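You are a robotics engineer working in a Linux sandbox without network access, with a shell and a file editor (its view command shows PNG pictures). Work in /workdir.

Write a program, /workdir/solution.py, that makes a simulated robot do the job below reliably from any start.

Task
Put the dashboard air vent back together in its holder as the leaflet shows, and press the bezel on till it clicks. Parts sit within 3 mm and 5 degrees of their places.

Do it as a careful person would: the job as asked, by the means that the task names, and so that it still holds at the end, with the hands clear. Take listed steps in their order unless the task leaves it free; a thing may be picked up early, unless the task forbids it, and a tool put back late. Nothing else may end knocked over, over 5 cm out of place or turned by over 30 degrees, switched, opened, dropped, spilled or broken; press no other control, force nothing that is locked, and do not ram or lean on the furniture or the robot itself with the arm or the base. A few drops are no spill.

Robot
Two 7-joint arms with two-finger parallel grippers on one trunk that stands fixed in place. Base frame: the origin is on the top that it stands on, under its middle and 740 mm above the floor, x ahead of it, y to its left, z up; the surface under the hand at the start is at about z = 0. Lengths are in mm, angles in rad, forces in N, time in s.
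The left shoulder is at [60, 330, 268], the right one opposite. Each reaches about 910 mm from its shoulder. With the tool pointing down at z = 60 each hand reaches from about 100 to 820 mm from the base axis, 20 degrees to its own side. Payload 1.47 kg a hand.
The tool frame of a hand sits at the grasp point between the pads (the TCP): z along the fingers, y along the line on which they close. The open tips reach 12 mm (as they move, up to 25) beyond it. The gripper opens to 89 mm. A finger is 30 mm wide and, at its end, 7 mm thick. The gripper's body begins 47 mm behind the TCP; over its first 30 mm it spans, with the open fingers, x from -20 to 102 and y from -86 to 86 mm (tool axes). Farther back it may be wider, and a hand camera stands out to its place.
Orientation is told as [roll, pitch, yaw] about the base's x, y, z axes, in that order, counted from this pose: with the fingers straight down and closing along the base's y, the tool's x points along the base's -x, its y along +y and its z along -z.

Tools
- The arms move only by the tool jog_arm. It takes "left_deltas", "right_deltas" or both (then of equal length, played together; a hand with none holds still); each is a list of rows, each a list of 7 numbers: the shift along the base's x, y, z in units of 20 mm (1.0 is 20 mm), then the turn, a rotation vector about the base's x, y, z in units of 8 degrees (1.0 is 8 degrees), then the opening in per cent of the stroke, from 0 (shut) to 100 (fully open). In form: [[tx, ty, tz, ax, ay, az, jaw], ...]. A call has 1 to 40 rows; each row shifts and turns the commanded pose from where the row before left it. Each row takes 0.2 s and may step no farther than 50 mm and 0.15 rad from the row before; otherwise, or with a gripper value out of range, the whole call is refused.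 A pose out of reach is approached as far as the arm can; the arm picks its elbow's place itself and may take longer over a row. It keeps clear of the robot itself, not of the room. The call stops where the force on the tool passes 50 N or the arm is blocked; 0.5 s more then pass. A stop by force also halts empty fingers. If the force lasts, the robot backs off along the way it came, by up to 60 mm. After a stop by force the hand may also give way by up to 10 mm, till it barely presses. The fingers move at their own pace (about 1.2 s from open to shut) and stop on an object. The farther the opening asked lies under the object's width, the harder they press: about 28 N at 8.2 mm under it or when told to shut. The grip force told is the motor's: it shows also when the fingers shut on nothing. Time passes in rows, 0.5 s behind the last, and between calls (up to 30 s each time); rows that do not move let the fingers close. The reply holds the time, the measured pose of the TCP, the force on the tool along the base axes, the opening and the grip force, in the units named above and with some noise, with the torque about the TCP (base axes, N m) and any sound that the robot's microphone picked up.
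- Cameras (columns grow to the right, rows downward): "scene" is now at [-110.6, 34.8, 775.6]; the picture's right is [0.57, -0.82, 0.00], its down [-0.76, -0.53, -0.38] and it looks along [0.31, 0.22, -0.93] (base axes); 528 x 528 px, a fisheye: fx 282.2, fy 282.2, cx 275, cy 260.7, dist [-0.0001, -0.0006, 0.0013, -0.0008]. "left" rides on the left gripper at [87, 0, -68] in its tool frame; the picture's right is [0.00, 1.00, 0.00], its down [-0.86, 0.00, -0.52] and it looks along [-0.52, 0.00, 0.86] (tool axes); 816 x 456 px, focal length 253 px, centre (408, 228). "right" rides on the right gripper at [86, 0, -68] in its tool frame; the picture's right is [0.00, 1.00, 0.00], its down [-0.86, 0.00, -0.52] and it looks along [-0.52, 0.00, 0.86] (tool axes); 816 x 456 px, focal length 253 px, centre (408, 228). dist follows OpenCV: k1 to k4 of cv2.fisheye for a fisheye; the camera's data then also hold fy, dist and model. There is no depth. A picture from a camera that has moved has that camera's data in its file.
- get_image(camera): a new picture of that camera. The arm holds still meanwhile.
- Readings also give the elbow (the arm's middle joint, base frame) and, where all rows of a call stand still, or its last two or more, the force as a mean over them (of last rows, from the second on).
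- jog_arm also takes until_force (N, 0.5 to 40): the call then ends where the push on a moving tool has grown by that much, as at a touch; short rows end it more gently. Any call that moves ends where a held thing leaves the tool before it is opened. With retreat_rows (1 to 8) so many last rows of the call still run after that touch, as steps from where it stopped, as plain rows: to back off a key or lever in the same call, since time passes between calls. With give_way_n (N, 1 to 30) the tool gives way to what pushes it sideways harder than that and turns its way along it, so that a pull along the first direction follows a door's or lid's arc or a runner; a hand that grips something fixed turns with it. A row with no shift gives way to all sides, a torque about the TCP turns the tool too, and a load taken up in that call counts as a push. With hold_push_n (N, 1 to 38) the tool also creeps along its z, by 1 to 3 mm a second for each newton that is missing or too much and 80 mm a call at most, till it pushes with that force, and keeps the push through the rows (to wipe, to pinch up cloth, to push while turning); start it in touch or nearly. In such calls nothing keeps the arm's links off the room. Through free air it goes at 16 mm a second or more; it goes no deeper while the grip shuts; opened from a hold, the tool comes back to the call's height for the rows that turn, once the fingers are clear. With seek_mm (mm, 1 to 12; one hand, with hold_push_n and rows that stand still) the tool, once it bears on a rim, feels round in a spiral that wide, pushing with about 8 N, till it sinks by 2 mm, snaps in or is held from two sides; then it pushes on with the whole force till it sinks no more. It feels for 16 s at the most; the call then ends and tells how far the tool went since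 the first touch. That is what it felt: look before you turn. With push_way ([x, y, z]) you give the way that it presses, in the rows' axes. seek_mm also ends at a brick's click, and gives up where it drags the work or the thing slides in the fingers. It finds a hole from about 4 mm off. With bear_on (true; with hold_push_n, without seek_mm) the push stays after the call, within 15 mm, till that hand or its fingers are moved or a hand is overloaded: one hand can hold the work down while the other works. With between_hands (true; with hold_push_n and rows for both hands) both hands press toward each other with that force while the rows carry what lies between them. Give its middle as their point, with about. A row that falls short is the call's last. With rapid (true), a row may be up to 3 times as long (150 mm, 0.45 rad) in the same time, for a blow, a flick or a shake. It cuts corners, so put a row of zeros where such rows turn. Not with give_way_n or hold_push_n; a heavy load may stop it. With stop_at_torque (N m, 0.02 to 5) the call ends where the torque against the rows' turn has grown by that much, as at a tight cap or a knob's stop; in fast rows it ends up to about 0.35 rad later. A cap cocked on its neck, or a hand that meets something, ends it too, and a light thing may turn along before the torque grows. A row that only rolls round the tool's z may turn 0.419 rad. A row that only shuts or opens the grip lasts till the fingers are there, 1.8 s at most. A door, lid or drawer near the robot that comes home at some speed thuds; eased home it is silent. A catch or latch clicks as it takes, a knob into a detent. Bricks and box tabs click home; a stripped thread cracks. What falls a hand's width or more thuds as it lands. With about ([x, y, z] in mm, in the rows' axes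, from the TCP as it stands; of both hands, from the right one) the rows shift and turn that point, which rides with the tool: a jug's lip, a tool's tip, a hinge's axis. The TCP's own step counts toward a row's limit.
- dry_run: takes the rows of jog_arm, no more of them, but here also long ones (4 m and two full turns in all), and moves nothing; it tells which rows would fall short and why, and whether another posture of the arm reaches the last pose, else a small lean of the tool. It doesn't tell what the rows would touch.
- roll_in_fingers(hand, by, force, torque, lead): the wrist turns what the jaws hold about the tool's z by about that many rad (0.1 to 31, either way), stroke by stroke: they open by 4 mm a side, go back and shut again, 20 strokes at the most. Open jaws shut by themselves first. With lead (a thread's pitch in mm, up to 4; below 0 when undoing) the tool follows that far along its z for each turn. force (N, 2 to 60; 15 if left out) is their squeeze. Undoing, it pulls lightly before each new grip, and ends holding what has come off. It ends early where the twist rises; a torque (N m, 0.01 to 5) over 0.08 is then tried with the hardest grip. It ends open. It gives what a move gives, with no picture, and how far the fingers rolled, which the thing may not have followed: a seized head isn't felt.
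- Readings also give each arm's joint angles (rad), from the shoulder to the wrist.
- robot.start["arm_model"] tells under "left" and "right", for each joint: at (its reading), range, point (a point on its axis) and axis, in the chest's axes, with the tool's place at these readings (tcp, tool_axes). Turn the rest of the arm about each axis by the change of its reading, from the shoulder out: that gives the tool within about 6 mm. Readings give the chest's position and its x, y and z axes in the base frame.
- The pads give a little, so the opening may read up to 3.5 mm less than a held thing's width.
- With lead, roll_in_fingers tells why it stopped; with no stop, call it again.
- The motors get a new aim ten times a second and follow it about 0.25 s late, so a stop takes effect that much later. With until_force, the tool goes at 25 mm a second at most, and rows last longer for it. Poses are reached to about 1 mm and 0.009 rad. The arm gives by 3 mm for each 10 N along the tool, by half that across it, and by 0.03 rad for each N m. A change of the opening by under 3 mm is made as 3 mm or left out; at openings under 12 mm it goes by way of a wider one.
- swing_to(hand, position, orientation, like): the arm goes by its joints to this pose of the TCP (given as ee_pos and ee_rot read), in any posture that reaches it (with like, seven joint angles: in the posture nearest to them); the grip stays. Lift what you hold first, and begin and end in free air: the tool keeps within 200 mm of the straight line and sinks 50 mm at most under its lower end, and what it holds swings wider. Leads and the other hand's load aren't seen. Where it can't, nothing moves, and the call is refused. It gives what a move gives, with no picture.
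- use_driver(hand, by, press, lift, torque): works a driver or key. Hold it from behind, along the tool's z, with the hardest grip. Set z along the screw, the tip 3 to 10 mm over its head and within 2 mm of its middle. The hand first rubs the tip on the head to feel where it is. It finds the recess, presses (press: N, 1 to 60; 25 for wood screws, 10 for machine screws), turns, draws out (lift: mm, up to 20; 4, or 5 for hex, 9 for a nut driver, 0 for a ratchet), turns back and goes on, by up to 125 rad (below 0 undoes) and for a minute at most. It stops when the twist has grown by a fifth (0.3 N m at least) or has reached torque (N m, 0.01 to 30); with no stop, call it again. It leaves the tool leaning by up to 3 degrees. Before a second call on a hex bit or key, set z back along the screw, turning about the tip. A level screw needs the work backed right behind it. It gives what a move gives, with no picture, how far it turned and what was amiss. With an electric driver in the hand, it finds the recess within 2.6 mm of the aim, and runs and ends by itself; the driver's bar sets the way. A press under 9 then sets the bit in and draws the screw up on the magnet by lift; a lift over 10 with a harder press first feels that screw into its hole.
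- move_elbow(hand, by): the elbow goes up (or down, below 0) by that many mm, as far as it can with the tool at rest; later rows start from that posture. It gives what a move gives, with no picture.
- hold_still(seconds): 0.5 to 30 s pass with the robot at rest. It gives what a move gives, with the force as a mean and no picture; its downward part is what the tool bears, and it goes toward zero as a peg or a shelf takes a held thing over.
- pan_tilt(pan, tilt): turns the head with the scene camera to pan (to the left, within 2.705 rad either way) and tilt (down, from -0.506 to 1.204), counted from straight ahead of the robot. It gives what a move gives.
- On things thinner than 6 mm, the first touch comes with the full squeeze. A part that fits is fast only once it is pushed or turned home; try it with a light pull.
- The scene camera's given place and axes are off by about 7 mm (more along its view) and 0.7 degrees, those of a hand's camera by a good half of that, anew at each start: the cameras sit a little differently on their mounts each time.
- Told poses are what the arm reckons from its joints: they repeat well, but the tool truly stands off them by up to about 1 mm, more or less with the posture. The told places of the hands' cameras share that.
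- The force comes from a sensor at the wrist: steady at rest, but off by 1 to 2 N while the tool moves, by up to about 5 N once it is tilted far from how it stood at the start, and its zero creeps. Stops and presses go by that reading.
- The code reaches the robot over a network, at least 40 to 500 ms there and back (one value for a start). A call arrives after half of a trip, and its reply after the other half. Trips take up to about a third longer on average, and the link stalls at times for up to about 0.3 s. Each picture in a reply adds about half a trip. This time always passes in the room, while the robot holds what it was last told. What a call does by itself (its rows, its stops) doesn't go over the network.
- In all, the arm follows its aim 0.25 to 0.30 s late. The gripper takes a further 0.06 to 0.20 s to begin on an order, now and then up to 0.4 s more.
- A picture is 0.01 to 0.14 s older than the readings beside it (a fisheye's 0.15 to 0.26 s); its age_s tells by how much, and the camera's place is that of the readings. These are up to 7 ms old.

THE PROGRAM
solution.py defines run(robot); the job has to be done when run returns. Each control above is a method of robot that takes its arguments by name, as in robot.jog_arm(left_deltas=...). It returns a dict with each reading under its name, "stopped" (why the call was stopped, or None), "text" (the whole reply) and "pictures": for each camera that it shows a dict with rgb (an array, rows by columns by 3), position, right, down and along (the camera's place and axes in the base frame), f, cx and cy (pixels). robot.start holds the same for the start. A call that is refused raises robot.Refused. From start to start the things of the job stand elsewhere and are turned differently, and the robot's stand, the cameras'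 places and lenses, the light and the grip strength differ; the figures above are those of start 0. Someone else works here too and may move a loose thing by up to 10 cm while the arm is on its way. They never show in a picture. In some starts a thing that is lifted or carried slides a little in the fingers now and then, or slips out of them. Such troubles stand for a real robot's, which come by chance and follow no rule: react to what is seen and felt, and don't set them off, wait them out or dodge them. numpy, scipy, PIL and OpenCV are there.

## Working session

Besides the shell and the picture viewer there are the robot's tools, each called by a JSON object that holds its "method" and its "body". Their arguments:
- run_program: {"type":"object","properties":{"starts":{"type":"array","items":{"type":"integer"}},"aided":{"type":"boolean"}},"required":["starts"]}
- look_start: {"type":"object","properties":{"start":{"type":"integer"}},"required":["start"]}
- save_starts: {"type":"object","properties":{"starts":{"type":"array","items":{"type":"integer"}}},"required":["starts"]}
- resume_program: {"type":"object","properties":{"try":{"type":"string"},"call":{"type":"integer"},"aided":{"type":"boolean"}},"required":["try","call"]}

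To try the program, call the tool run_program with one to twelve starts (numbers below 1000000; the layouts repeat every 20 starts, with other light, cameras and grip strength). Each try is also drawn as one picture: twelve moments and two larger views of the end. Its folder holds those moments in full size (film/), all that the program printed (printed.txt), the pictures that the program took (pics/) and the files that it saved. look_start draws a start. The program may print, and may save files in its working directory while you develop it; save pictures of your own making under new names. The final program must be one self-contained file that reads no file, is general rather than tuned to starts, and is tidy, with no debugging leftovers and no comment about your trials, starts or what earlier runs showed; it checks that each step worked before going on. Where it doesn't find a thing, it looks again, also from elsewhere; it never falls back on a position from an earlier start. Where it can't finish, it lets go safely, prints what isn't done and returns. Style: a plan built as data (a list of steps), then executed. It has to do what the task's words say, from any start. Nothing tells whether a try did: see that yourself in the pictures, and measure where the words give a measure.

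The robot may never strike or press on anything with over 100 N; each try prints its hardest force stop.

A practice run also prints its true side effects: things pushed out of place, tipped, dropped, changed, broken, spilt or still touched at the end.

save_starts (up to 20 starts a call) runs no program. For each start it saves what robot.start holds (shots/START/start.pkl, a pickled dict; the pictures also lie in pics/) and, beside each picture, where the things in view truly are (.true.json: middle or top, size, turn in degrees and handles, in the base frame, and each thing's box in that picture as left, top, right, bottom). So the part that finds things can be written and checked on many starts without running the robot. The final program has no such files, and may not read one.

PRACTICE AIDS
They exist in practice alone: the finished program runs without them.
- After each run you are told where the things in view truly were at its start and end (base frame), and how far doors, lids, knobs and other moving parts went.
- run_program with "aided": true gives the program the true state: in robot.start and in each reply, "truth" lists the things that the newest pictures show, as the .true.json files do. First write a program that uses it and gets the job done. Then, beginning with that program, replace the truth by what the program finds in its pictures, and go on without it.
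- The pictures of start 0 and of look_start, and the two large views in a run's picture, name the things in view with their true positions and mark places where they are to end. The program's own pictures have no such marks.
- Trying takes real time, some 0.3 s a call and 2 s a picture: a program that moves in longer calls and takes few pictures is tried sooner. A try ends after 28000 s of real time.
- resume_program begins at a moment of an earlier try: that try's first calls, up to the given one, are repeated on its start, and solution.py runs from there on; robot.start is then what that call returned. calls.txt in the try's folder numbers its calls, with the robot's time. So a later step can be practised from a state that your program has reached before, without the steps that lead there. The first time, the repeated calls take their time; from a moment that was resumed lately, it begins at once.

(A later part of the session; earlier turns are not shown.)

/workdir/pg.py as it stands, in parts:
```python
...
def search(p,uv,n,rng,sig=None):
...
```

```bash
cd /workdir && for s in 17 1 5 8 10 16; do echo ==== $s; grep -E "VANE|SLAT|WHEEL|BEZEL|held (gripped|above|lifted)|LOST|MOVED|left the tool|heard|STOP|LEAN|push" runs/013_start$s/out.txt | python3 -c "
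import sys,re
out=[]
for l in sys.stdin:
    l=l.strip()
    if l.startswith(('VANE','SLAT','WHEEL','BEZEL')): out.append('\n'+l[:6])
    elif l.startswith('held'): out.append(l.split()[1][0]+re.search(r'\[.*?\]',l).group(0).replace('  ',' ')+'t'+l.split('tilt')[1].split()[0])
    elif l.startswith('down'): out.append('STOP'+re.findall(r'\[[^\[\]]*\] STOP',l)[0][:-5])
    elif l.startswith('push'): out.append('p'+l.split()[1])
    else: out.append(l[:75])
print(' '.join(out))"; done
```

```text
==== 17

VANE g[-0.6 -0.3 25.4]t0 l[-0.5 -0.1 25.7]t0 a[-1.4 -0.5 25.5]t0 
VANE g[-0.5 -0.4 26.1]t1 l[-0.9 0.1 26. ]t0 a[-0.4 0.1 25.5]t0 
SLAT 0 g[-0.1 0.2 25.4]t1 l[ 0.4 0.5 26. ]t1 a[ 0.2 -0.2 25.4]t1 
SLAT 1 g[-0.2 -0. 25.4]t0 l[-0.7 0.3 25.5]t0 a[-0.4 -0.5 25.5]t0 
SLAT 2 LEAN 0.2 g[ 0.2 -13.4 42.8]t0 l[ 0. -7.2 51.6]t0 LOST slat [([208.0, 439.0, 15.0], -101.0, 0), ([252.0, 430.0, 15.0], -101.0 
SLAT 3 g[ 0.4 -0.6 25.6]t1 l[ 0.3 -0.5 25.2]t1 a[-0.4 -0.9 25.1]t0 
SLAT 4 g[ 0.2 0.3 26. ]t1 l[ 1. -0.5 26.2]t1 ! 203.9 stopped in row 5 (left hand): the held thing left the tool; the com LOST slat [([207.0, 439.0, 15.0], -101.0, 9), ([230.0, 440.0, 6.0], 87.0, 8 
SLAT 5 g[ 0. -0.1 25.8]t1 l[-0.3 -0.1 25.1]t1 a[-0.5 -0.5 26.3]t0 
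WHEEL g[-0.6 0.2 31.3]t6 l[-0.5 -0. 31.2]t6 a[-0.8 0.9 31.2]t6 STOP[  0.5   0.2 106.9] 
BEZEL at grip [0.4 0.2 1.5] STOP g[-0.1 -0. 19.6]t0 l[-0.7 -0.5 19.8]t0 a[-0.9 0.3 18.8]t0 STOP[  0.6   0.8 104.7] p10 p16 ! 310.7 heard: snap p21
==== 1

VANE g[-0.6 0. 25.5]t1 l[-0.4 -0.1 25.1]t1 a[-0.8 0. 25.3]t1 
VANE g[ 0.  0.1 25.2]t1 l[ 0.5 0.5 25.3]t1 a[ 0.1 0.3 25. ]t0 
SLAT 0 g[ 0.  0. 25.1]t0 l[-0. -0.2 24.9]t0 a[ 0.3 -0. 24.6]t0 
SLAT 1 g[-0.1 0.1 26. ]t0 l[-0.1 0.1 26.4]t0 a[-0.9 0.2 25.9]t0 STOP[ -0.3  -0.7 109.2] 
SLAT 2 g[ 0.1 -0.2 25.3]t0 l[ 0.7 0. 25.7]t0 a[ 0.4 0. 25.2]t0 STOP[ -0.3  -0.1 102.9] 
SLAT 3 g[-0. -0.6 25.3]t1 l[-0.7 0.5 25. ]t0 a[-0.3 -0.2 24.9]t0 STOP[ -0.6   0.  102.6] 
SLAT 4 g[ 0.7 0.4 26.1]t0 l[ 1.  0.5 26.1]t0 a[ 1.3 0.4 26.3]t0 STOP[ -0.6  -0.5 108.8] STOP[  0.2   0.  109.1] STOP[  0.3   0.1 103.6] 
SLAT 5 g[-0.2 -0.1 25.5]t0 l[-0.3 -0.3 25. ]t0 a[-0.  0.8 25.3]t0 
WHEEL g[ 0.1 -0.2 30.4]t5 l[-0.3 -0.3 30. ]t5 a[-0.1 -0.7 30.5]t6 STOP[ -0.6  -0.4 106.5] 
BEZEL g[ 0.4 0.4 17.4]t0 l[ 0.9 0. 17.8]t0 a[ 0.3 -0.1 17.1]t0 STOP[ -0.5  -0.7 102.8] p10 p16 p21 ! 322.4 heard: snap p26
==== 5

VANE g[ 0.1 -1. 24.8]t1 l[ 0.7 -0.5 25.3]t0 a[ 0.6 -0.6 25.1]t0 STOP[  0.1   0.3 102.2] 
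VANE g[-0.3 -0.1 25.9]t1 l[-0. -1.1 26.2]t1 a[-0.4 -0.4 25.1]t0 
SLAT 0 g[ 0.3 1.3 25.9]t1 l[ 0.1 0.4 25.6]t1 a[ 0.7 0.9 26.1]t1 STOP[ -0.6   0.  103.2] 
SLAT 1 g[ 0.2 0.6 26.1]t0 l[-0.1 0.5 26.2]t0 a[ 0.7 0.8 25.3]t0 
SLAT 2 g[-0.  0.5 25.4]t1 l[-0.  0. 25.7]t1 a[-0.  0.6 25.6]t1 STOP[  0.1   0.2 102.4] 
SLAT 3 g[ 0.4 0.5 25.7]t0 l[ 0.6 0.9 26. ]t0 a[ 0.2 0.8 26.6]t0 STOP[  0.    0.  103.1] 
SLAT 4 g[ 0.3 0.4 26.3]t1 l[-0.3 0.7 26.2]t1 a[ 0.8 -0.1 26.3]t1 
SLAT 5 g[ 0.4 -0. 25.2]t0 l[-0.2 0.3 25.6]t0 a[-0.3 0.8 25.6]t0 STOP[ -0.1  -0.2 102.5] 
WHEEL g[ 0.4 -0.1 31.1]t6 l[ 0.7 0.4 31.4]t6 a[ 0.4 0.6 31.6]t6 STOP[  0.2   0.1 106.6] 
BEZEL g[ 0.2 0.1 17.9]t0 l[ 0.4 -0.5 18. ]t0 a[ 0.1 -1.3 18.3]t0 STOP[  0.4  -0.1 105.5] STOP[  1.3  -1.2 104.1] STOP[  0.9   1.  103.8] p10 p16 p21 p26 ! 256.9 heard: snap p30
==== 8

VANE g[ 0.7 -0.1 25.5]t1 l[ 0.4 0.1 25.5]t1 a[ 0.3 0.2 25.3]t1 
VANE g[-0.8 0.1 25. ]t0 l[-1.1 0.1 25. ]t0 a[-1.3 0.6 24.7]t0 
SLAT 0 g[-0.3 -0.6 25. ]t1 l[-0.6 -0.3 24.5]t0 a[-0.6 -0.4 24.8]t0 
SLAT 1 g[-0.5 -0. 25.3]t0 l[-1. -0.4 25.4]t0 a[-0.8 0. 25.9]t0 
SLAT 2 g[-0.3 -0.2 24.9]t0 l[-0.2 -0.1 24.9]t0 a[-0.1 0.2 25.4]t0 STOP[ -0.3   0.5 107.7] 
SLAT 3 g[-0.1 -0.1 24.9]t1 l[-0.4 0.4 24.9]t1 a[-0.6 0.2 24.4]t1 STOP[ -0.2   0.8 107.7] 
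SLAT 4 g[-0.7 -0.3 25.5]t0 l[-0.7 0.1 25.8]t0 a[-0.1 0. 25.4]t0 
SLAT 5 g[-1.2 -0.1 25. ]t1 l[-0.9 -0.1 24.8]t0 a[-1.6 -0.1 24.6]t0 
WHEEL g[-0.4 0.6 30.5]t6 l[-0.8 0.5 30.3]t6 a[-0.1 1.1 31.1]t6 STOP[ -0.1   0.3 107. ] 
BEZEL g[-0.5 -1.2 17.7]t0 l[-1.1 -0.9 18.1]t0 a[-0.3 0.1 17.6]t0 STOP[  0.3   0.2 103. ] p10 p16 ! 272.6 heard: snap p21
==== 10

VANE g[-0.4 -0.1 25.7]t1 l[-0.4 0.1 25.4]t1 a[-0.9 0.2 25.6]t0 
VANE g[-0.3 -0.5 25.4]t0 l[ 0. -0.1 26.2]t0 a[-0.7 -0.1 25.2]t0 
SLAT 0 g[-0.1 0.1 25.6]t0 l[-1.  0.2 25.4]t0 a[-0.2 0.1 22.8]t0 
SLAT 1 g[-0.3 0.6 25.5]t0 l[-0.4 0.3 25.9]t0 a[-0.4 -0.4 25.9]t0 
SLAT 2 LEAN 0.2 g[ -0.3 -14.5 40.9]t0 l[-0.2 -8.3 50.6]t0 LOST slat [([198.0, 432.0, 15.0], -89.0, 0), ([243.0, 433.0, 15.0], -89.0,  
SLAT 3 g[ 0.2 -0.1 25.5]t0 l[-0.2 -0.5 25.7]t0 a[ 0. -0.2 25.6]t0 
SLAT 4 g[-0.2 -0.7 25.5]t1 l[-0. -0.5 25.5]t1 a[-0.7 -0.4 25.5]t1 
SLAT 5 g[ 0.2 -0.4 25.2]t1 l[ 0.4 -0.3 24.7]t1 a[ 0.1 -0.6 24.9]t0 
WHEEL g[ 0.6 0.5 31.5]t6 l[ 0.5 0.5 31.9]t6 a[ 1.7 1. 35.5]t6 STOP[  0.2  -0.6 109.8] 
BEZEL g[-0.2 0.2 17.6]t0 l[ 0.2 -0.1 18.1]t0 a[-0.1 -0.1 18.3]t0 STOP[  0.2   0.1 102.9] p10 p16 p21 p26 p30 ! 300.9 heard: snap p34
==== 16

VANE g[-0.7 0.3 25.8]t1 l[-0.4 0.1 25.4]t0 a[-0.4 0.4 25.1]t0 
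VANE g[ 0.8 0.7 25.4]t1 l[ 0.8 0.4 26.2]t1 a[ 0.2 0.6 24.9]t0 STOP[ -9.5 -60.4 118.8] 
SLAT 0 g[-0.4 -0.2 25.6]t0 l[-0.9 0.1 25.6]t0 a[-0.9 0.8 24. ]t4 STOP[  0.7  -0.4 136.7] STOP[ -0.5  -0.3 104.5] STOP[  0.9   0.4 104.5] STOP[ -0.4  -0.2 104.1] STOP[  1.   -0.3 104.8] STOP[ -1.5  -0.2 104.3] STOP[  2.   -0.2 104.9] 
SLAT 1 g[ 0.4 0.1 25.9]t0 l[ 0.4 -0.3 25.8]t0 a[-0.3 0.1 26.2]t0 STOP[ -0.2   0.  103.2] 
SLAT 2 g[ 0.3 0.5 25.8]t0 l[ 0.6 0.2 25.4]t0 a[-0.3 0.7 21.2]t0 STOP[ -0.1   0.2 104.6] 
SLAT 3 g[ 0.5 0.4 25.9]t1 l[ 0.1 -0.3 25.5]t1 a[ 0. -0.3 25.8]t0 
SLAT 4 g[ 0.4 0.8 25.5]t1 l[-0.4 0.6 25.4]t1 a[-0.2 -0.1 25.7]t1 
SLAT 5 g[ 0. 0. 25.]t0 l[-5.  0.3 48.2]t2 ! 281.6 stopped in row 1 (left hand): the held thing left the tool; the com LOST slat [([155.0, 525.0, 15.0], -90.0, 0)] 
WHEEL g[ 0. -0.4 31.6]t6 l[-0.1 -0.3 31. ]t6 a[-0. -0.4 31.5]t6 STOP[  0.4   0.4 109.5] 
BEZEL g[-0.7 0.2 17.2]t0 l[-0.9 0.7 16.7]t0 a[-1.4 0.6 16.7]t0 STOP[  0.3   0.3 104.8] STOP[ -0.5   0.3 105. ] STOP[  0.1   0.8 104.9] STOP[ -0.1  -1.1 113.1] STOP[  0.2   1.7 112.2] STOP[ -0.6  -1.4 112.9] STOP[  0.3   2.1 105.1] p10 ! 363.4 heard: snap p16
```

```bash
cd /workdir; ls; ls runs; cat aided2.py
```

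```text
aided1.py
aided2.py
base1.py
c_left.npy
c_right.npy
kin.py
lib0.py
lib1.py
m1.py
m2.py
m3.py
m4.py
m4b.py
m5.py
mont.py
pg.py
pics
runs
shots
solution.py
start0
summ.py
sw.py
sw2.py
vw.py
002_start8
003_start0
004_start0
005_start0
006_start0
007_start0
008_start0
009_start0
010_start17
011_start17
012_start17
012_start3
012_start6
013_start1
013_start10
013_start16
013_start17
013_start19
013_start3
013_start5
013_start8
import numpy as np, pickle, math
from scipy.spatial.transform import Rotation as Rot
PI=math.pi
R0=np.diag([-1.,1.,-1.])
np.set_printoptions(precision=1,suppress=True,linewidth=200)
def rmat(rpy): return Rot.from_euler('xyz',rpy).as_matrix()
def near(a,ref,per): return a+per*round((ref-a)/per)
LOG=[]; OUT=[]
def say(*a): OUT.append(' '.join(str(x) for x in a))
class Rig:
    def __init__(s,robot): s.r=robot; s.last=robot.start; s.truth=robot.start.get('truth')
    def call(s,name,**k):
        r=getattr(s.r,name)(**k)
        if r.get('truth') is not None: s.truth=r['truth']
        if name!='get_image':
            s.last=r; LOG.append(dict(kind=name,reply={a:b for a,b in r.items() if a!='pictures'}))
            for l in r['text'].split('\n'):
                if not l.startswith(('left_','right_','chest','head','time','left joints','right joints')): say('      !',r['time_s'],l[:90])
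        else: LOG.append(None)
        return r
    def find(s,n): return [t for t in s.truth if n in t['name']]
class Arm:
    def __init__(s,rig,hand): s.g=rig; s.h=hand; s.jaw=100; s.a=np.zeros(3); s.sync()
    def rd(s,k): return np.array(s.g.last[s.h+'_'+k],float)
    def pos(s): return s.rd('ee_pos')
    def rot(s): a=s.rd('ee_rot'); a[2]=near(a[2],s.a[2],2*PI); return a
    def sync(s): s.a=s.rot(); s.p=s.pos()
    def rows(s,way):
        p0,a=s.p,s.a; rows=[]; track=[]
        for p,b,step in way:
            p=np.array(p,float); b=a if b is None else np.array([0,0,b] if np.isscalar(b) else b,float); d=p-p0
            n=max(1,math.ceil(np.linalg.norm(d)/step),math.ceil(np.linalg.norm(b-a)/0.14))
            for i in range(n):
                rv=Rot.from_matrix(rmat(a+(b-a)*(i+1)/n)@rmat(a+(b-a)*i/n).T).as_rotvec()
                rows.append(list(map(float,[*(d/n/20),*(np.degrees(rv)/8),s.jaw]))); track.append((p0+d*(i+1)/n,a+(b-a)*(i+1)/n))
            p0,a=p,b
        return rows,track
    def go(s,*way,mm=None,**k):
        if mm is not None: s.jaw=min(100,mm/.887)
        rows,track=s.rows(way); p0=s.p
        for i in range(0,len(rows),40):
            r=s.g.call('jog_arm',**{s.h+'_deltas':rows[i:i+40]},**k)
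            if r['stopped']: break
        s.p,s.a=track[-1]
        if r['stopped'] and "row's line" in r['stopped']: s.p=np.r_[s.p[:2],s.pos()[2]]
        elif r['stopped'] or 'out of reach' in r['text'] or np.linalg.norm(s.pos()-s.p)>3.5:
            s.a=min(track,key=lambda t:np.linalg.norm(t[0]-s.pos()))[1]; s.sync(); say('      resync',s.p,s.a)
        return r['stopped']
    def reach(s,*way): return 'every row' in s.g.r.dry_run(**{s.h+'_deltas':s.rows(way)[0]})['text']
    def grip(s,mm):
        s.jaw=min(100,mm/.887); s.g.call('jog_arm',**{s.h+'_deltas':[[0,0,0,0,0,0,s.jaw]]}); return float(s.rd('width'))
    def shot(s,tag):
        r=s.g.call('get_image',camera=s.h); p={k:v for k,v in r['pictures'][s.h].items() if k!='rgb'}
        p.update(kind='pic',tag=tag,hand=s.h,ee_pos=s.pos(),ee_rot=s.rot(),width=float(s.rd('width')),truth=r.get('truth'),q=s.rd('joint angles')); LOG[-1]=p
    def toward(s,p,gain=0.7): return np.r_[s.p[:2]+gain*(np.array(p[:2])-s.pos()[:2]),p[2]+gain*(s.p[2]-s.pos()[2])]
def pose(t): return np.array(t['centre'],float),math.radians(t['yaw'])
def closest(g,name,p): return min(g.find(name),key=lambda t:np.linalg.norm(np.array(t['centre'])-p))
def held(A,name,tag):
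    t=closest(A.g,name,A.pos()-[0,0,25]); d=(np.array(t['centre'])-A.pos())@(rmat(A.rot())@R0)
    say('   held',tag,d,'tilt',t.get('tilt'),'yaw',t.get('yaw'),'w',A.rd('width'),A.rd('finger_force')); return d
def spot(g,x,y):
    c,a=pose(g.find('housing')[0]); a+=PI/2
    return c[:2]+np.array([[math.cos(a),-math.sin(a)],[math.sin(a),math.cos(a)]])@[x,y],a
def pick(A,name,c,ref,dyaw,opening,zg,zh):
    g=A.g; t=closest(g,name,c); c,a=pose(t)
    for i in range(3):
        yaw=near(a+dyaw,ref,PI); A.go(([*A.p[:2],max(A.p[2],135)],None,40),([c[0],c[1],135],yaw,45),mm=opening); A.shot('over '+name)
        t=closest(g,name,c); c2,a=pose(t); d=np.linalg.norm(c2-c); c=c2
        if d>2: say('   MOVED',name,d,c,[(t['name'][-6:],t['centre'],t['yaw']) for t in g.truth if 'yaw' in t]); continue
        yaw=near(a+dyaw,ref,PI); A.go(([c[0],c[1],zh],yaw,25)); A.shot('hover '+name)
        t=closest(g,name,c); c2,a=pose(t); d=np.linalg.norm(c2-c); c=c2
        if d<2: break
        say('   MOVED LATE',name,d,c)
    side=np.array([-math.sin(yaw),math.cos(yaw),0])
    for lean in (0,0.05,0.1,0.15,0.2):
        q=A.toward([c[0],c[1],zg])+side*math.sin(lean)*(zg-10); q[2]-=(1-math.cos(lean))*(zg-10)
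        way=[(q+[0,0,18]+side*18*lean,[lean,0,yaw] if lean else None,10),(q,None,4)]
        if A.h=='right' or A.reach(*way,(q-[0,0,3],None,4)): break
        LOG.append(dict(kind='dry'))
    if A.h=='left': LOG.append(dict(kind='dry'))
    if lean: say('   LEAN',lean); A.go(way[0]); way=way[1:]
    st=A.go(*way,until_force=4); say('   at grip',A.pos()-[c[0],c[1],zg],st and 'STOP')
    w=A.grip(0); held(A,name,'gripped'); say('   F',A.rd('wrist_force'),A.rd('torque'))
    A.go((A.p+[0,0,14]+side*14*lean,None,7),([*A.p[:2],zh],yaw,12)); A.shot('lifted '+name); held(A,name,'lifted')
def place(A,name,xy,dyaw,zh,zmid,zend,zok,rel,z0):
    g=A.g; p,a=spot(g,*xy); yaw=a+dyaw
    def lost():
        if A.rd('width')>1: return False
        A.shot('lost'); say('   LOST',name,[(t['centre'],t['yaw'],t['tilt']) for t in g.find(name)]); return True
    if lost(): return
    st=A.go(([*A.p[:2],148],None,30),([*p,148],yaw,40),([*p,zh+6],yaw,10))
    if lost(): return
    A.shot('above '+name); d=held(A,name,'above'); dz=d[2]-z0 if abs(d[2]-z0)>1.3 else 0
    p,a=spot(g,*xy); u=-np.array([math.cos(yaw),math.sin(yaw)])
    if abs(d[0])>1.5: p=p-d[0]*u
    if 'wheel' in name: u=np.array([-u[1],u[0]])
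    for d in (0,1.2,-1.2,2.4,-2.4,3.6,-3.6):
        q=p+d*u; es=[]
        st=A.go((A.toward([*q,zmid+dz]),None,4),until_force=3)
        if not st:
            es.append(A.pos()[:2]-q)
            st=A.go((A.toward([*q,max(zend+dz,zend-1)],0.5),None,2),until_force=3)
        say('   down',d,es,A.pos()-[*q,0],st and 'STOP','F',A.rd('wrist_force')); held(A,name,'down')
        if A.pos()[2]<zok+dz or lost(): break
        A.shot('stuck '+name); A.go(([*A.p[:2],zh+dz],None,8))
    A.grip(rel); A.go((A.p+[0,0,12],None,6),([*A.p[:2],135],None,15)); A.shot('put '+name)
    t=closest(g,name,np.r_[p,65]); say('   PUT',name,np.array(t['centre'])-np.r_[spot(g,*xy)[0],0],t['yaw'],t['tilt'])
def press(A):
    p,a=spot(A.g,0,0); A.go(([*p,135],a-PI/2-1.017,20),([*p,112],None,8),mm=89); A.shot('press')
    A.go((A.toward([*p,98]),None,2),until_force=3); say('   touch',A.pos()); shift=np.zeros(2)
    for F in (10,16,21,26,30,34,38):
        rows=[[shift[0]/20/2,shift[1]/20/2,0,0,0,0,A.jaw]]*2+[[0,0,0,0,0,0,A.jaw]]*5
        r=A.g.call('jog_arm',right_deltas=[list(map(float,x)) for x in rows],hold_push_n=F); f=A.rd('wrist_force')
        say('   push',F,shift,A.pos(),A.rot()*57.3,f,A.rd('torque')*100,A.rd('width'))
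        if 'heard' in r['text'] or r['stopped']: break
        shift=f[:2]*0.3
    A.go((A.p+[0,0,30],None,8)); say('   up',A.pos()); A.sync(); A.go(([*p,140],None,20))
def run(robot):
  try:
    g=Rig(robot); A=Arm(g,'right'); B=Arm(g,'left')
    A.go(([230,40,270],0,45)); A.shot('survey'); T0=list(g.truth)
    p,a=spot(g,0,0)
    for dx,yaw in ((25,0),(-25,-PI),(0,-PI/2)): A.go(([p[0]+dx,p[1],130],yaw,45)); A.shot('cal')
    vanes=sorted([np.array(t['centre'],float) for t in T0 if 'vane' in t['name']],key=lambda c:-c[0])
    for c,x in zip(vanes,(11,-11)):
        say('VANE'); pick(A,'vane',c,-PI/2,0,13,40.5,66); place(A,'vane',(x,15),-PI/2,124,112,100.5,104.5,6,25.5)
    A.go(([p[0]-20,p[1],140],-PI,45),mm=89); A.shot('check vane')
    A.go(([290,p[1]-300,200],-PI/2,45))
    B.go(([167,715,220],0,45),mm=89)
    g.call('swing_to',hand='left',position=[113.5,523,170],orientation=[0,0,-PI/2],like=[-0.4,-0.45,-0.66,2.56,2.81,-0.97,-2.39]); B.p=np.array([113.5,523,170]); B.a=np.array([0,0,-PI/2])
    B.go(([230,480,200],None,45),([p[0],p[1]+230,200],None,45)); B.shot('survey')
    slats=sorted([np.array(t['centre'],float) for t in g.find('slat')],key=lambda c:(round((c[1]-p[1]-240)/200+.5),-c[0]))
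    for dx,dy,yaw in ((0,0,-PI/2),(-25,0,-PI)): B.go(([p[0]+dx,p[1]+dy,130],yaw,45)); B.shot('cal')
    for k,c in enumerate(slats):
        say('SLAT',k,c,B.rd('joint angles'))
        pick(B,'slat',c,-PI/2,0,13,40.5,66); place(B,'slat',(0,-37.5+21*k),-PI,124,112,100.5,104.5,6,25.5)
    B.go(([p[0],p[1]+10,135],-PI/2,45),mm=89); B.shot('check slat')
    B.go(([p[0]+20,p[1]+280,200],-PI/2,45))
    say('WHEEL'); A.shot('tray')
    pick(A,'wheel',pose(g.find('wheel')[0])[0],-PI,PI/2,22,53,80); place(A,'wheel',(0,-66),-PI,134,121,103,110,18,31)
    A.go(([p[0],p[1]-30,140],-PI/2,45),mm=89); A.shot('check wheel')
    say('BEZEL'); A.go(([280,p[1]-260,200],-PI/2,45)); A.shot('tray')
    pick(A,'bezel',pose(g.find('bezel')[0])[0],-PI/2,0,66,28.4,60); place(A,'bezel',(0,0),-PI/2,128,114,99,104,70,17.4)
    press(A); A.shot('end'); A.go(([p[0]-20,p[1],140],-PI,45)); A.shot('end')
    say([(t['name'][-5:],t['centre'],t['tilt']) for t in g.truth if 'tilt' in t])
  finally:
    pickle.dump(LOG,open('log.pkl','wb')); open('out.txt','w').write('\n'.join(OUT))
```

```bash
cd /workdir; cat pg.py; cat m2.py; cat kin.py; cat mont.py
```

```text
"""photogrammetry helpers (development only)"""
import numpy as np, cv2, pickle
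from scipy.spatial.transform import Rotation as Rot
from scipy.optimize import least_squares
from scipy.ndimage import map_coordinates, gaussian_filter
def camRT(p,c=np.zeros(7)):
    R=np.array([p['right'],p['down'],p['along']],float).T
    U,_,Vt=np.linalg.svd(R); R=U@Vt
    t=np.array(p['position'],float)+R@c[:3]
    return R@Rot.from_rotvec(c[3:6]).as_matrix(),t
def proj(p,X,c=np.zeros(7)):
    R,t=camRT(p,c); q=(np.asarray(X,float)-t)@R
    f=p['f']*(1+(c[6] if len(c)>6 else 0))
    return np.stack([f*q[...,0]/q[...,2]+p['cx']-.5,f*q[...,1]/q[...,2]+p['cy']-.5],-1)
def rectify(p,c,o,ex,ey,nx,ny,res):
    u,v=np.meshgrid(np.arange(nx)*res,np.arange(ny)*res)
    X=np.array(o,float)+u[...,None]*np.array(ex,float)+v[...,None]*np.array(ey,float)
    uv=proj(p,X,c).astype(np.float32)
    return cv2.remap(np.asarray(p['rgb']),uv[...,0],uv[...,1],cv2.INTER_CUBIC)
def grid(im,res,u0,v0,du,dv,step=5,gam=0.7):
    im=((im/255.)**gam*255).astype(np.uint8).copy()
    h,w=im.shape[:2]
    ov=im.copy()
    for k in range(-2000,2000,step):
        x=(k-u0)/du/res
        if 0<=x<w:
            cv2.line(ov,(int(round(x)),0),(int(round(x)),h),(255,255,0) if k%10 else (255,0,0),1)
            if k%10==0: cv2.putText(im,str(k),(int(x)+2,12),0,0.4,(255,0,0),1);cv2.putText(ov,str(k),(int(x)+2,12),0,0.4,(255,0,0),1)
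        y=(k-v0)/dv/res
        if 0<=y<h:
            cv2.line(ov,(0,int(round(y))),(w,int(round(y))),(255,255,0) if k%10 else (255,0,0),1)
            if k%10==0: cv2.putText(im,str(k),(2,int(y)-2),0,0.4,(255,0,0),1);cv2.putText(ov,str(k),(2,int(y)-2),0,0.4,(255,0,0),1)
    return cv2.addWeighted(im,0.7,ov,0.3,0)
def save(name,im): cv2.imwrite('/workdir/pics/'+name,im[...,::-1])
def sample(segs,ds=2.0,margin=0.7):
    P=[];D=[];I=[];T=[]
    for i,(a,b) in enumerate(segs):
        a=np.array(a,float);b=np.array(b,float);l=np.linalg.norm(b-a)
        n=max(1,int((l-2*margin)/ds)+1); t=(margin+(l-2*margin)*(np.arange(n)+.5)/n)/l
        I+= [i]*n; T+=list(t)
    return np.array(I),np.array(T)
def pts(segs,I,T):
    S=np.array(segs,float); D=S[I,1]-S[I,0]
    return S[I,0]+T[:,None]*D, D/np.linalg.norm(D,axis=1)[:,None]
def hidden(X,eye,boxes,shrink=0.3):
    if not len(boxes): return np.zeros(len(X),bool)
    B=np.array(boxes,float); lo=B[:,0]+shrink; hi=B[:,1]-shrink
    d=(eye-X); d[np.abs(d)<1e-9]=1e-9
    t0=(lo[None]-X[:,None])/d[:,None]; t1=(hi[None]-X[:,None])/d[:,None]
    a=np.minimum(t0,t1).max(2); b=np.maximum(t0,t1).min(2)
    return ((a<b)&(b>0)&(a<1)).any(1)
def prep(p):
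    if 'g' not in p: p['g']=gaussian_filter(np.sqrt(np.asarray(p['rgb'],np.float32)+8),(0.7,0.7,0))
    return p['g']
def search(p,uv,n,rng,sig=None):
    g=prep(p); s=np.arange(-rng-1,rng+1.01,0.5); tg=np.stack([-n[:,1],n[:,0]],1)
    acc=0
    for k in (-1,0,1):
        q=uv[:,None]+s[None,:,None]*n[:,None]+k*tg[:,None]
        acc=acc+np.stack([map_coordinates(g[...,ch],[q[...,1],q[...,0]],order=1,mode='nearest') for ch in range(3)],-1)/3
    gr=np.linalg.norm(acc[:,2:]-acc[:,:-2],axis=-1); ss=s[1:-1]
    pk=np.zeros_like(gr); pk[:,1:-1]=np.where((gr[:,1:-1]>=gr[:,2:])&(gr[:,1:-1]>gr[:,:-2]),gr[:,1:-1],0)
    sc=np.minimum(pk,1.0)*np.exp(-0.5*(ss/(sig or rng*0.8))**2)
    k=np.clip(sc.argmax(1),1,gr.shape[1]-2); r=np.arange(len(k))
    a,b,c=gr[r,k-1],gr[r,k],gr[r,k+1]
    off=ss[k]+0.5*np.clip(0.5*(a-c)/np.minimum(a-2*b+c,-1e-9),-1,1)
    return off,pk[r,k]
def fmask(p,uv):
    u=uv[:,0]-408; v=uv[:,1]
    if p['width']>80: return (v>415)|((v>270)&(abs(u)>85)&(abs(u)<125+(v-270)*1.15))
    return (v>415)|((v>258)&(abs(u)<60+(v-258)*1.0))
def fit(views,model,par,free,c,cfree,ranges=(8,5,3,2,1.5,1.5),ds=2.0,thr=0.15,verbose=True,pervw=0):
    par=dict(par); c=np.array(c,float); pv=np.zeros((len(views),3))
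    for rng in ranges:
        segs,boxes=model(par); I,T=sample(segs,ds); X,D=pts(segs,I,T); obs=[]
        for vi,p in enumerate(views):
            R,t=camRT(p,c); ok=((X-t)@R[:,2]>15)
            Xv=X-pv[vi]
            uv=proj(p,Xv,c); d=proj(p,Xv+0.1*D,c)-uv; L=np.linalg.norm(d,axis=1); d/=L[:,None]+1e-12
            ok&=(uv[:,0]>4)&(uv[:,0]<811)&(uv[:,1]>4)&(uv[:,1]<451)&~fmask(p,uv)&(L>0.04)
            ok&=~hidden(X,t,boxes)
            idx=np.nonzero(ok)[0]; n=np.stack([-d[idx,1],d[idx,0]],1)
            if len(idx)==0: obs.append((idx,n,np.zeros((0,2)),np.zeros(0))); continue
            off,st=search(p,uv[idx],n,rng); k=st>thr
            obs.append((idx[k],n[k],(uv[idx]+off[:,None]*n)[k],np.sqrt(np.minimum(st[k],1))))
        def unpack(x):
            q=dict(par); q.update(zip(free,x[:len(free)])); cc=c.copy(); cc[cfree]=x[len(free):len(free)+len(cfree)]
            return q,cc,(x[len(free)+len(cfree):].reshape(-1,3) if pervw else pv)
        x0=np.array([par[k] for k in free]+list(c[cfree])+(list(pv.ravel()) if pervw else []))
        def res(x):
            q,cc,w=unpack(x); X,_=pts(model(q)[0],I,T)
            r=[((proj(p,X[o[0]]-w[i],cc)-o[2])*o[1]).sum(1)*o[3] for i,(p,o) in enumerate(zip(views,obs))]
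            return np.concatenate(r+[(x-x0)[:len(free)]*0.05,w.ravel()*pervw])
        s=least_squares(res,x0,loss='soft_l1' if rng>3 else 'cauchy',f_scale=max(0.3,rng/6),max_nfev=12,x_scale='jac'); par,c,pv=unpack(s.x)
        if verbose: print(rng,len(s.fun),'mad',np.median(abs(s.fun)).round(3))
    if pervw and verbose: print(pv.round(2))
    return par,c
def draw(p,model,par,c,sc=2,crop=None):
    segs,boxes=model(par); I,T=sample(segs,0.6,0.05); X,D=pts(segs,I,T); R,t=camRT(p,c)
    ok=((X-t)@R[:,2]>15)&~hidden(X,t,boxes); uv=proj(p,X[ok],c)
    im=cv2.resize(((np.asarray(p['rgb'])/255.)**0.7*255).astype(np.uint8),None,fx=sc,fy=sc,interpolation=cv2.INTER_CUBIC)
    q=np.round((uv+.5)*sc-.5).astype(int); k=(q[:,0]>=0)&(q[:,0]<im.shape[1])&(q[:,1]>=0)&(q[:,1]<im.shape[0]); q=q[k]
    im[q[:,1],q[:,0]]=(0,255,0)
    if crop and len(q):
        a=np.maximum(q.min(0)-20,0); b=q.max(0)+20; im=im[a[1]:b[1],a[0]:b[0]]
    return im[::-1,::-1]
def tile(ims,cols):
    h=max(i.shape[0] for i in ims); w=max(i.shape[1] for i in ims); W=np.zeros((h*((len(ims)+cols-1)//cols),w*cols,3),np.uint8)
    for k,i in enumerate(ims): W[(k//cols)*h:(k//cols)*h+i.shape[0],(k%cols)*w:(k%cols)*w+i.shape[1]]=i
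    return W
def rect(x0,x1,y0,y1,z): return [((x0,y0,z),(x1,y0,z)),((x1,y0,z),(x1,y1,z)),((x1,y1,z),(x0,y1,z)),((x0,y1,z),(x0,y0,z))]
from pg import *
L=pickle.load(open('runs/005_start0/log.pkl','rb'))
def wall(along,c0,c1,a0,a1,notches,top,ch,chz):
    """wall running along axis 'along' from a0..a1, thickness c0..c1"""
    P=(lambda a,c,z:(a,c,z)) if along==0 else (lambda a,c,z:(c,a,z))
    s=[];b=[];last=a0;lastb=a0
    for (m,w,zb) in sorted(notches):
        for c in (c0,c1):
            s+=[(P(last,c,top),P(m-w/2-ch,c,top)),(P(m-w/2,c,zb),P(m+w/2,c,zb))]
            s+=[(P(m+k*w/2,c,zb),P(m+k*w/2,c,top-chz)) for k in(-1,1)]
        s+=[(P(m+k*(w/2+ch),c0,top),P(m+k*(w/2+ch),c1,top)) for k in(-1,1)]
        s+=[(P(m+k*(w/2),c0,top-chz),P(m+k*(w/2),c1,top-chz)) for k in(-1,1)]
        b+=[(P(lastb,c0,20),P(m-w/2,c1,top-chz)),(P(last,c0,20),P(m-w/2-ch,c1,top)),(P(m-w/2-1,c0,20),P(m+w/2+1,c1,zb))]
        last=m+w/2+ch; lastb=m+w/2
    s+=[(P(last,c,top),P(a1,c,top)) for c in (c0,c1)]
    b+=[(P(lastb,c0,20),P(a1,c1,top-chz)),(P(last,c0,20),P(a1,c1,top))]
    return s,b
def model(q):
    S=[];B=[]
    def add(r): S.extend(r[0]);B.extend(r[1])
    N=[(q['s0']+q['pitch']*k,q['w'],q['zs']) for k in np.arange(6)-2.5]
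    k=(q['z'],q['ch'],q['chz'])
    add(wall(1,q['wi'],q['wo'],-q['lo'],q['lo'],N,*k)); add(wall(1,-q['wo'],-q['wi'],-q['lo'],q['lo'],N,*k))
    Vn=[(-q['vx'],q['wv'],q['zv']),(q['vx'],q['wv'],q['zv'])]; Wn=[(0,q['ww'],q['zw'])]
    add(wall(0,q['li'],q['lo'],-23,23,Vn,*k)); add(wall(0,q['d1'],q['d0'],-23,23,Vn+Wn,*k)); add(wall(0,-q['lo'],-q['li2'],-23,23,Wn,*k))
    o=np.array([q['x'],q['y'],0])
    return np.array(S)+o,np.array(B)+o
if __name__=='__main__':
    V=[L[i] for i in range(17)]
    par=dict(x=250.47,y=149.85,z=82,s0=15,pitch=21,w=5.2,zs=72,ch=1.5,chz=1.5,wi=23,wo=27,lo=83,li=78,li2=78,d0=-48,d1=-54,vx=11,wv=5.2,zv=48,ww=5.2,zw=72)
    c=np.load('c_right.npy')
    par,c=fit(V,model,par,[k for k in par if k not in('z',)],c,[0,1,2,3,4,5,6],ranges=(2.5,2,1.5),pervw=3,ds=2.5,thr=0.2)
    print({k:round(float(v),2) for k,v in par.items()},c.round(4))
    np.save('c_right.npy',c)
import numpy as np, pickle, math
from scipy.spatial.transform import Rotation as Rot
PI=math.pi
R0=np.diag([-1.,1.,-1.])
def rmat(rpy): return Rot.from_euler('xyz',rpy).as_matrix()
def rod(a,t):
    K=np.array([[0,-a[2],a[1]],[a[2],0,-a[0]],[-a[1],a[0],0]]); return np.eye(3)+math.sin(t)*K+(1-math.cos(t))*K@K
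class Kin:
    def __init__(s,start,hand):
        m=start['arm_model'][hand]; s.at=np.array(m['at']); s.rng=np.array(m['range'])
        s.P=np.array(m['point'])+np.array(start['chest position']); s.A=np.array(m['axis']); s.A/=np.linalg.norm(s.A,axis=1)[:,None]
        s.tcp=np.array(m['tcp'])+np.array(start['chest position']); s.T=np.array(m['tool_axes']).T
    def fk(s,q):
        R=np.eye(3);t=np.zeros(3);P=[];A=[]
        for i in range(7):
            p=R@s.P[i]+t;a=R@s.A[i];P.append(p);A.append(a)
            Q=rod(a,q[i]-s.at[i]);R=Q@R;t=Q@(t-p)+p
        return R@s.tcp+t,R@s.T,np.array(P),np.array(A)
    def ik(s,p,R,q0,pref=None,it=150):
        q=np.array(q0,float)
        for k in range(it):
            x,T,P,A=s.fk(q); e=np.r_[(p-x)/300,Rot.from_matrix(R@T.T).as_rotvec()]
            J=np.vstack([np.cross(A,x-P).T/300,A.T]); Ji=J.T@np.linalg.inv(J@J.T+1e-4*np.eye(6))
            dq=Ji@e
            if pref is not None and k<it-30: dq+=(np.eye(7)-np.linalg.pinv(J)@J)@(pref-q)*0.3
            dq*=min(1,0.3/(abs(dq).max()+1e-9)); q=np.clip(q+dq,s.rng[:,0]+.02,s.rng[:,1]-.02)
            if abs(dq).max()<1e-5: break
        return q,np.linalg.norm(e)
if __name__=='__main__':
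    np.set_printoptions(precision=2,suppress=True,linewidth=200)
    st=pickle.load(open('shots/0/start.pkl','rb')); L=pickle.load(open('runs/005_start0/log.pkl','rb'))
    K={h:Kin(st,h) for h in('left','right')}
    for i in (0,12,21,27,33,36): print(K[L[i]['hand']].fk(L[i]['q'])[0]-L[i]['ee_pos'])
    k=K['left']; print(k.fk(np.zeros(7))[2],k.fk(np.zeros(7))[3])
    print(K['right'].fk(np.zeros(7))[2],K['right'].fk(np.zeros(7))[3])
    for p,yaw in (([205,348,28],-PI/2),([205,348,28],PI/2),([149,445,28],-PI/2),([295,432,28],-PI/2),([250,217,90],PI),([200,317,90],PI),([200,212,90],PI)):
        az=-math.atan2(p[1]-330,p[0]-60)
        for sg in (1,-1):
            q0=np.array([az,-0.5,0,2.7,sg*2.7,-0.6,0])
            q,e=k.ik(np.array(p,float),rmat([0,0,yaw])@R0,q0,q0)
            print(p,round(yaw,2),q,round(e,4),'elbow',k.fk(q)[2][3],'wrist',k.fk(q)[2][5])
import sys
from PIL import Image
# usage: mont.py out cols scale rot files...
out=sys.argv[1]; cols=int(sys.argv[2]); sc=float(sys.argv[3]); rot=int(sys.argv[4]); fs=sys.argv[5:]
ims=[Image.open(f).convert('RGB') for f in fs]
ims=[i.rotate(rot,expand=True) if rot else i for i in ims]
ims=[i.resize((int(i.width*sc),int(i.height*sc)),Image.LANCZOS) for i in ims]
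w=max(i.width for i in ims);h=max(i.height for i in ims)
W=Image.new('RGB',(w*cols,h*((len(ims)+cols-1)//cols)))
for k,i in enumerate(ims): W.paste(i,((k%cols)*w,(k//cols)*h))
W.save(out)
```

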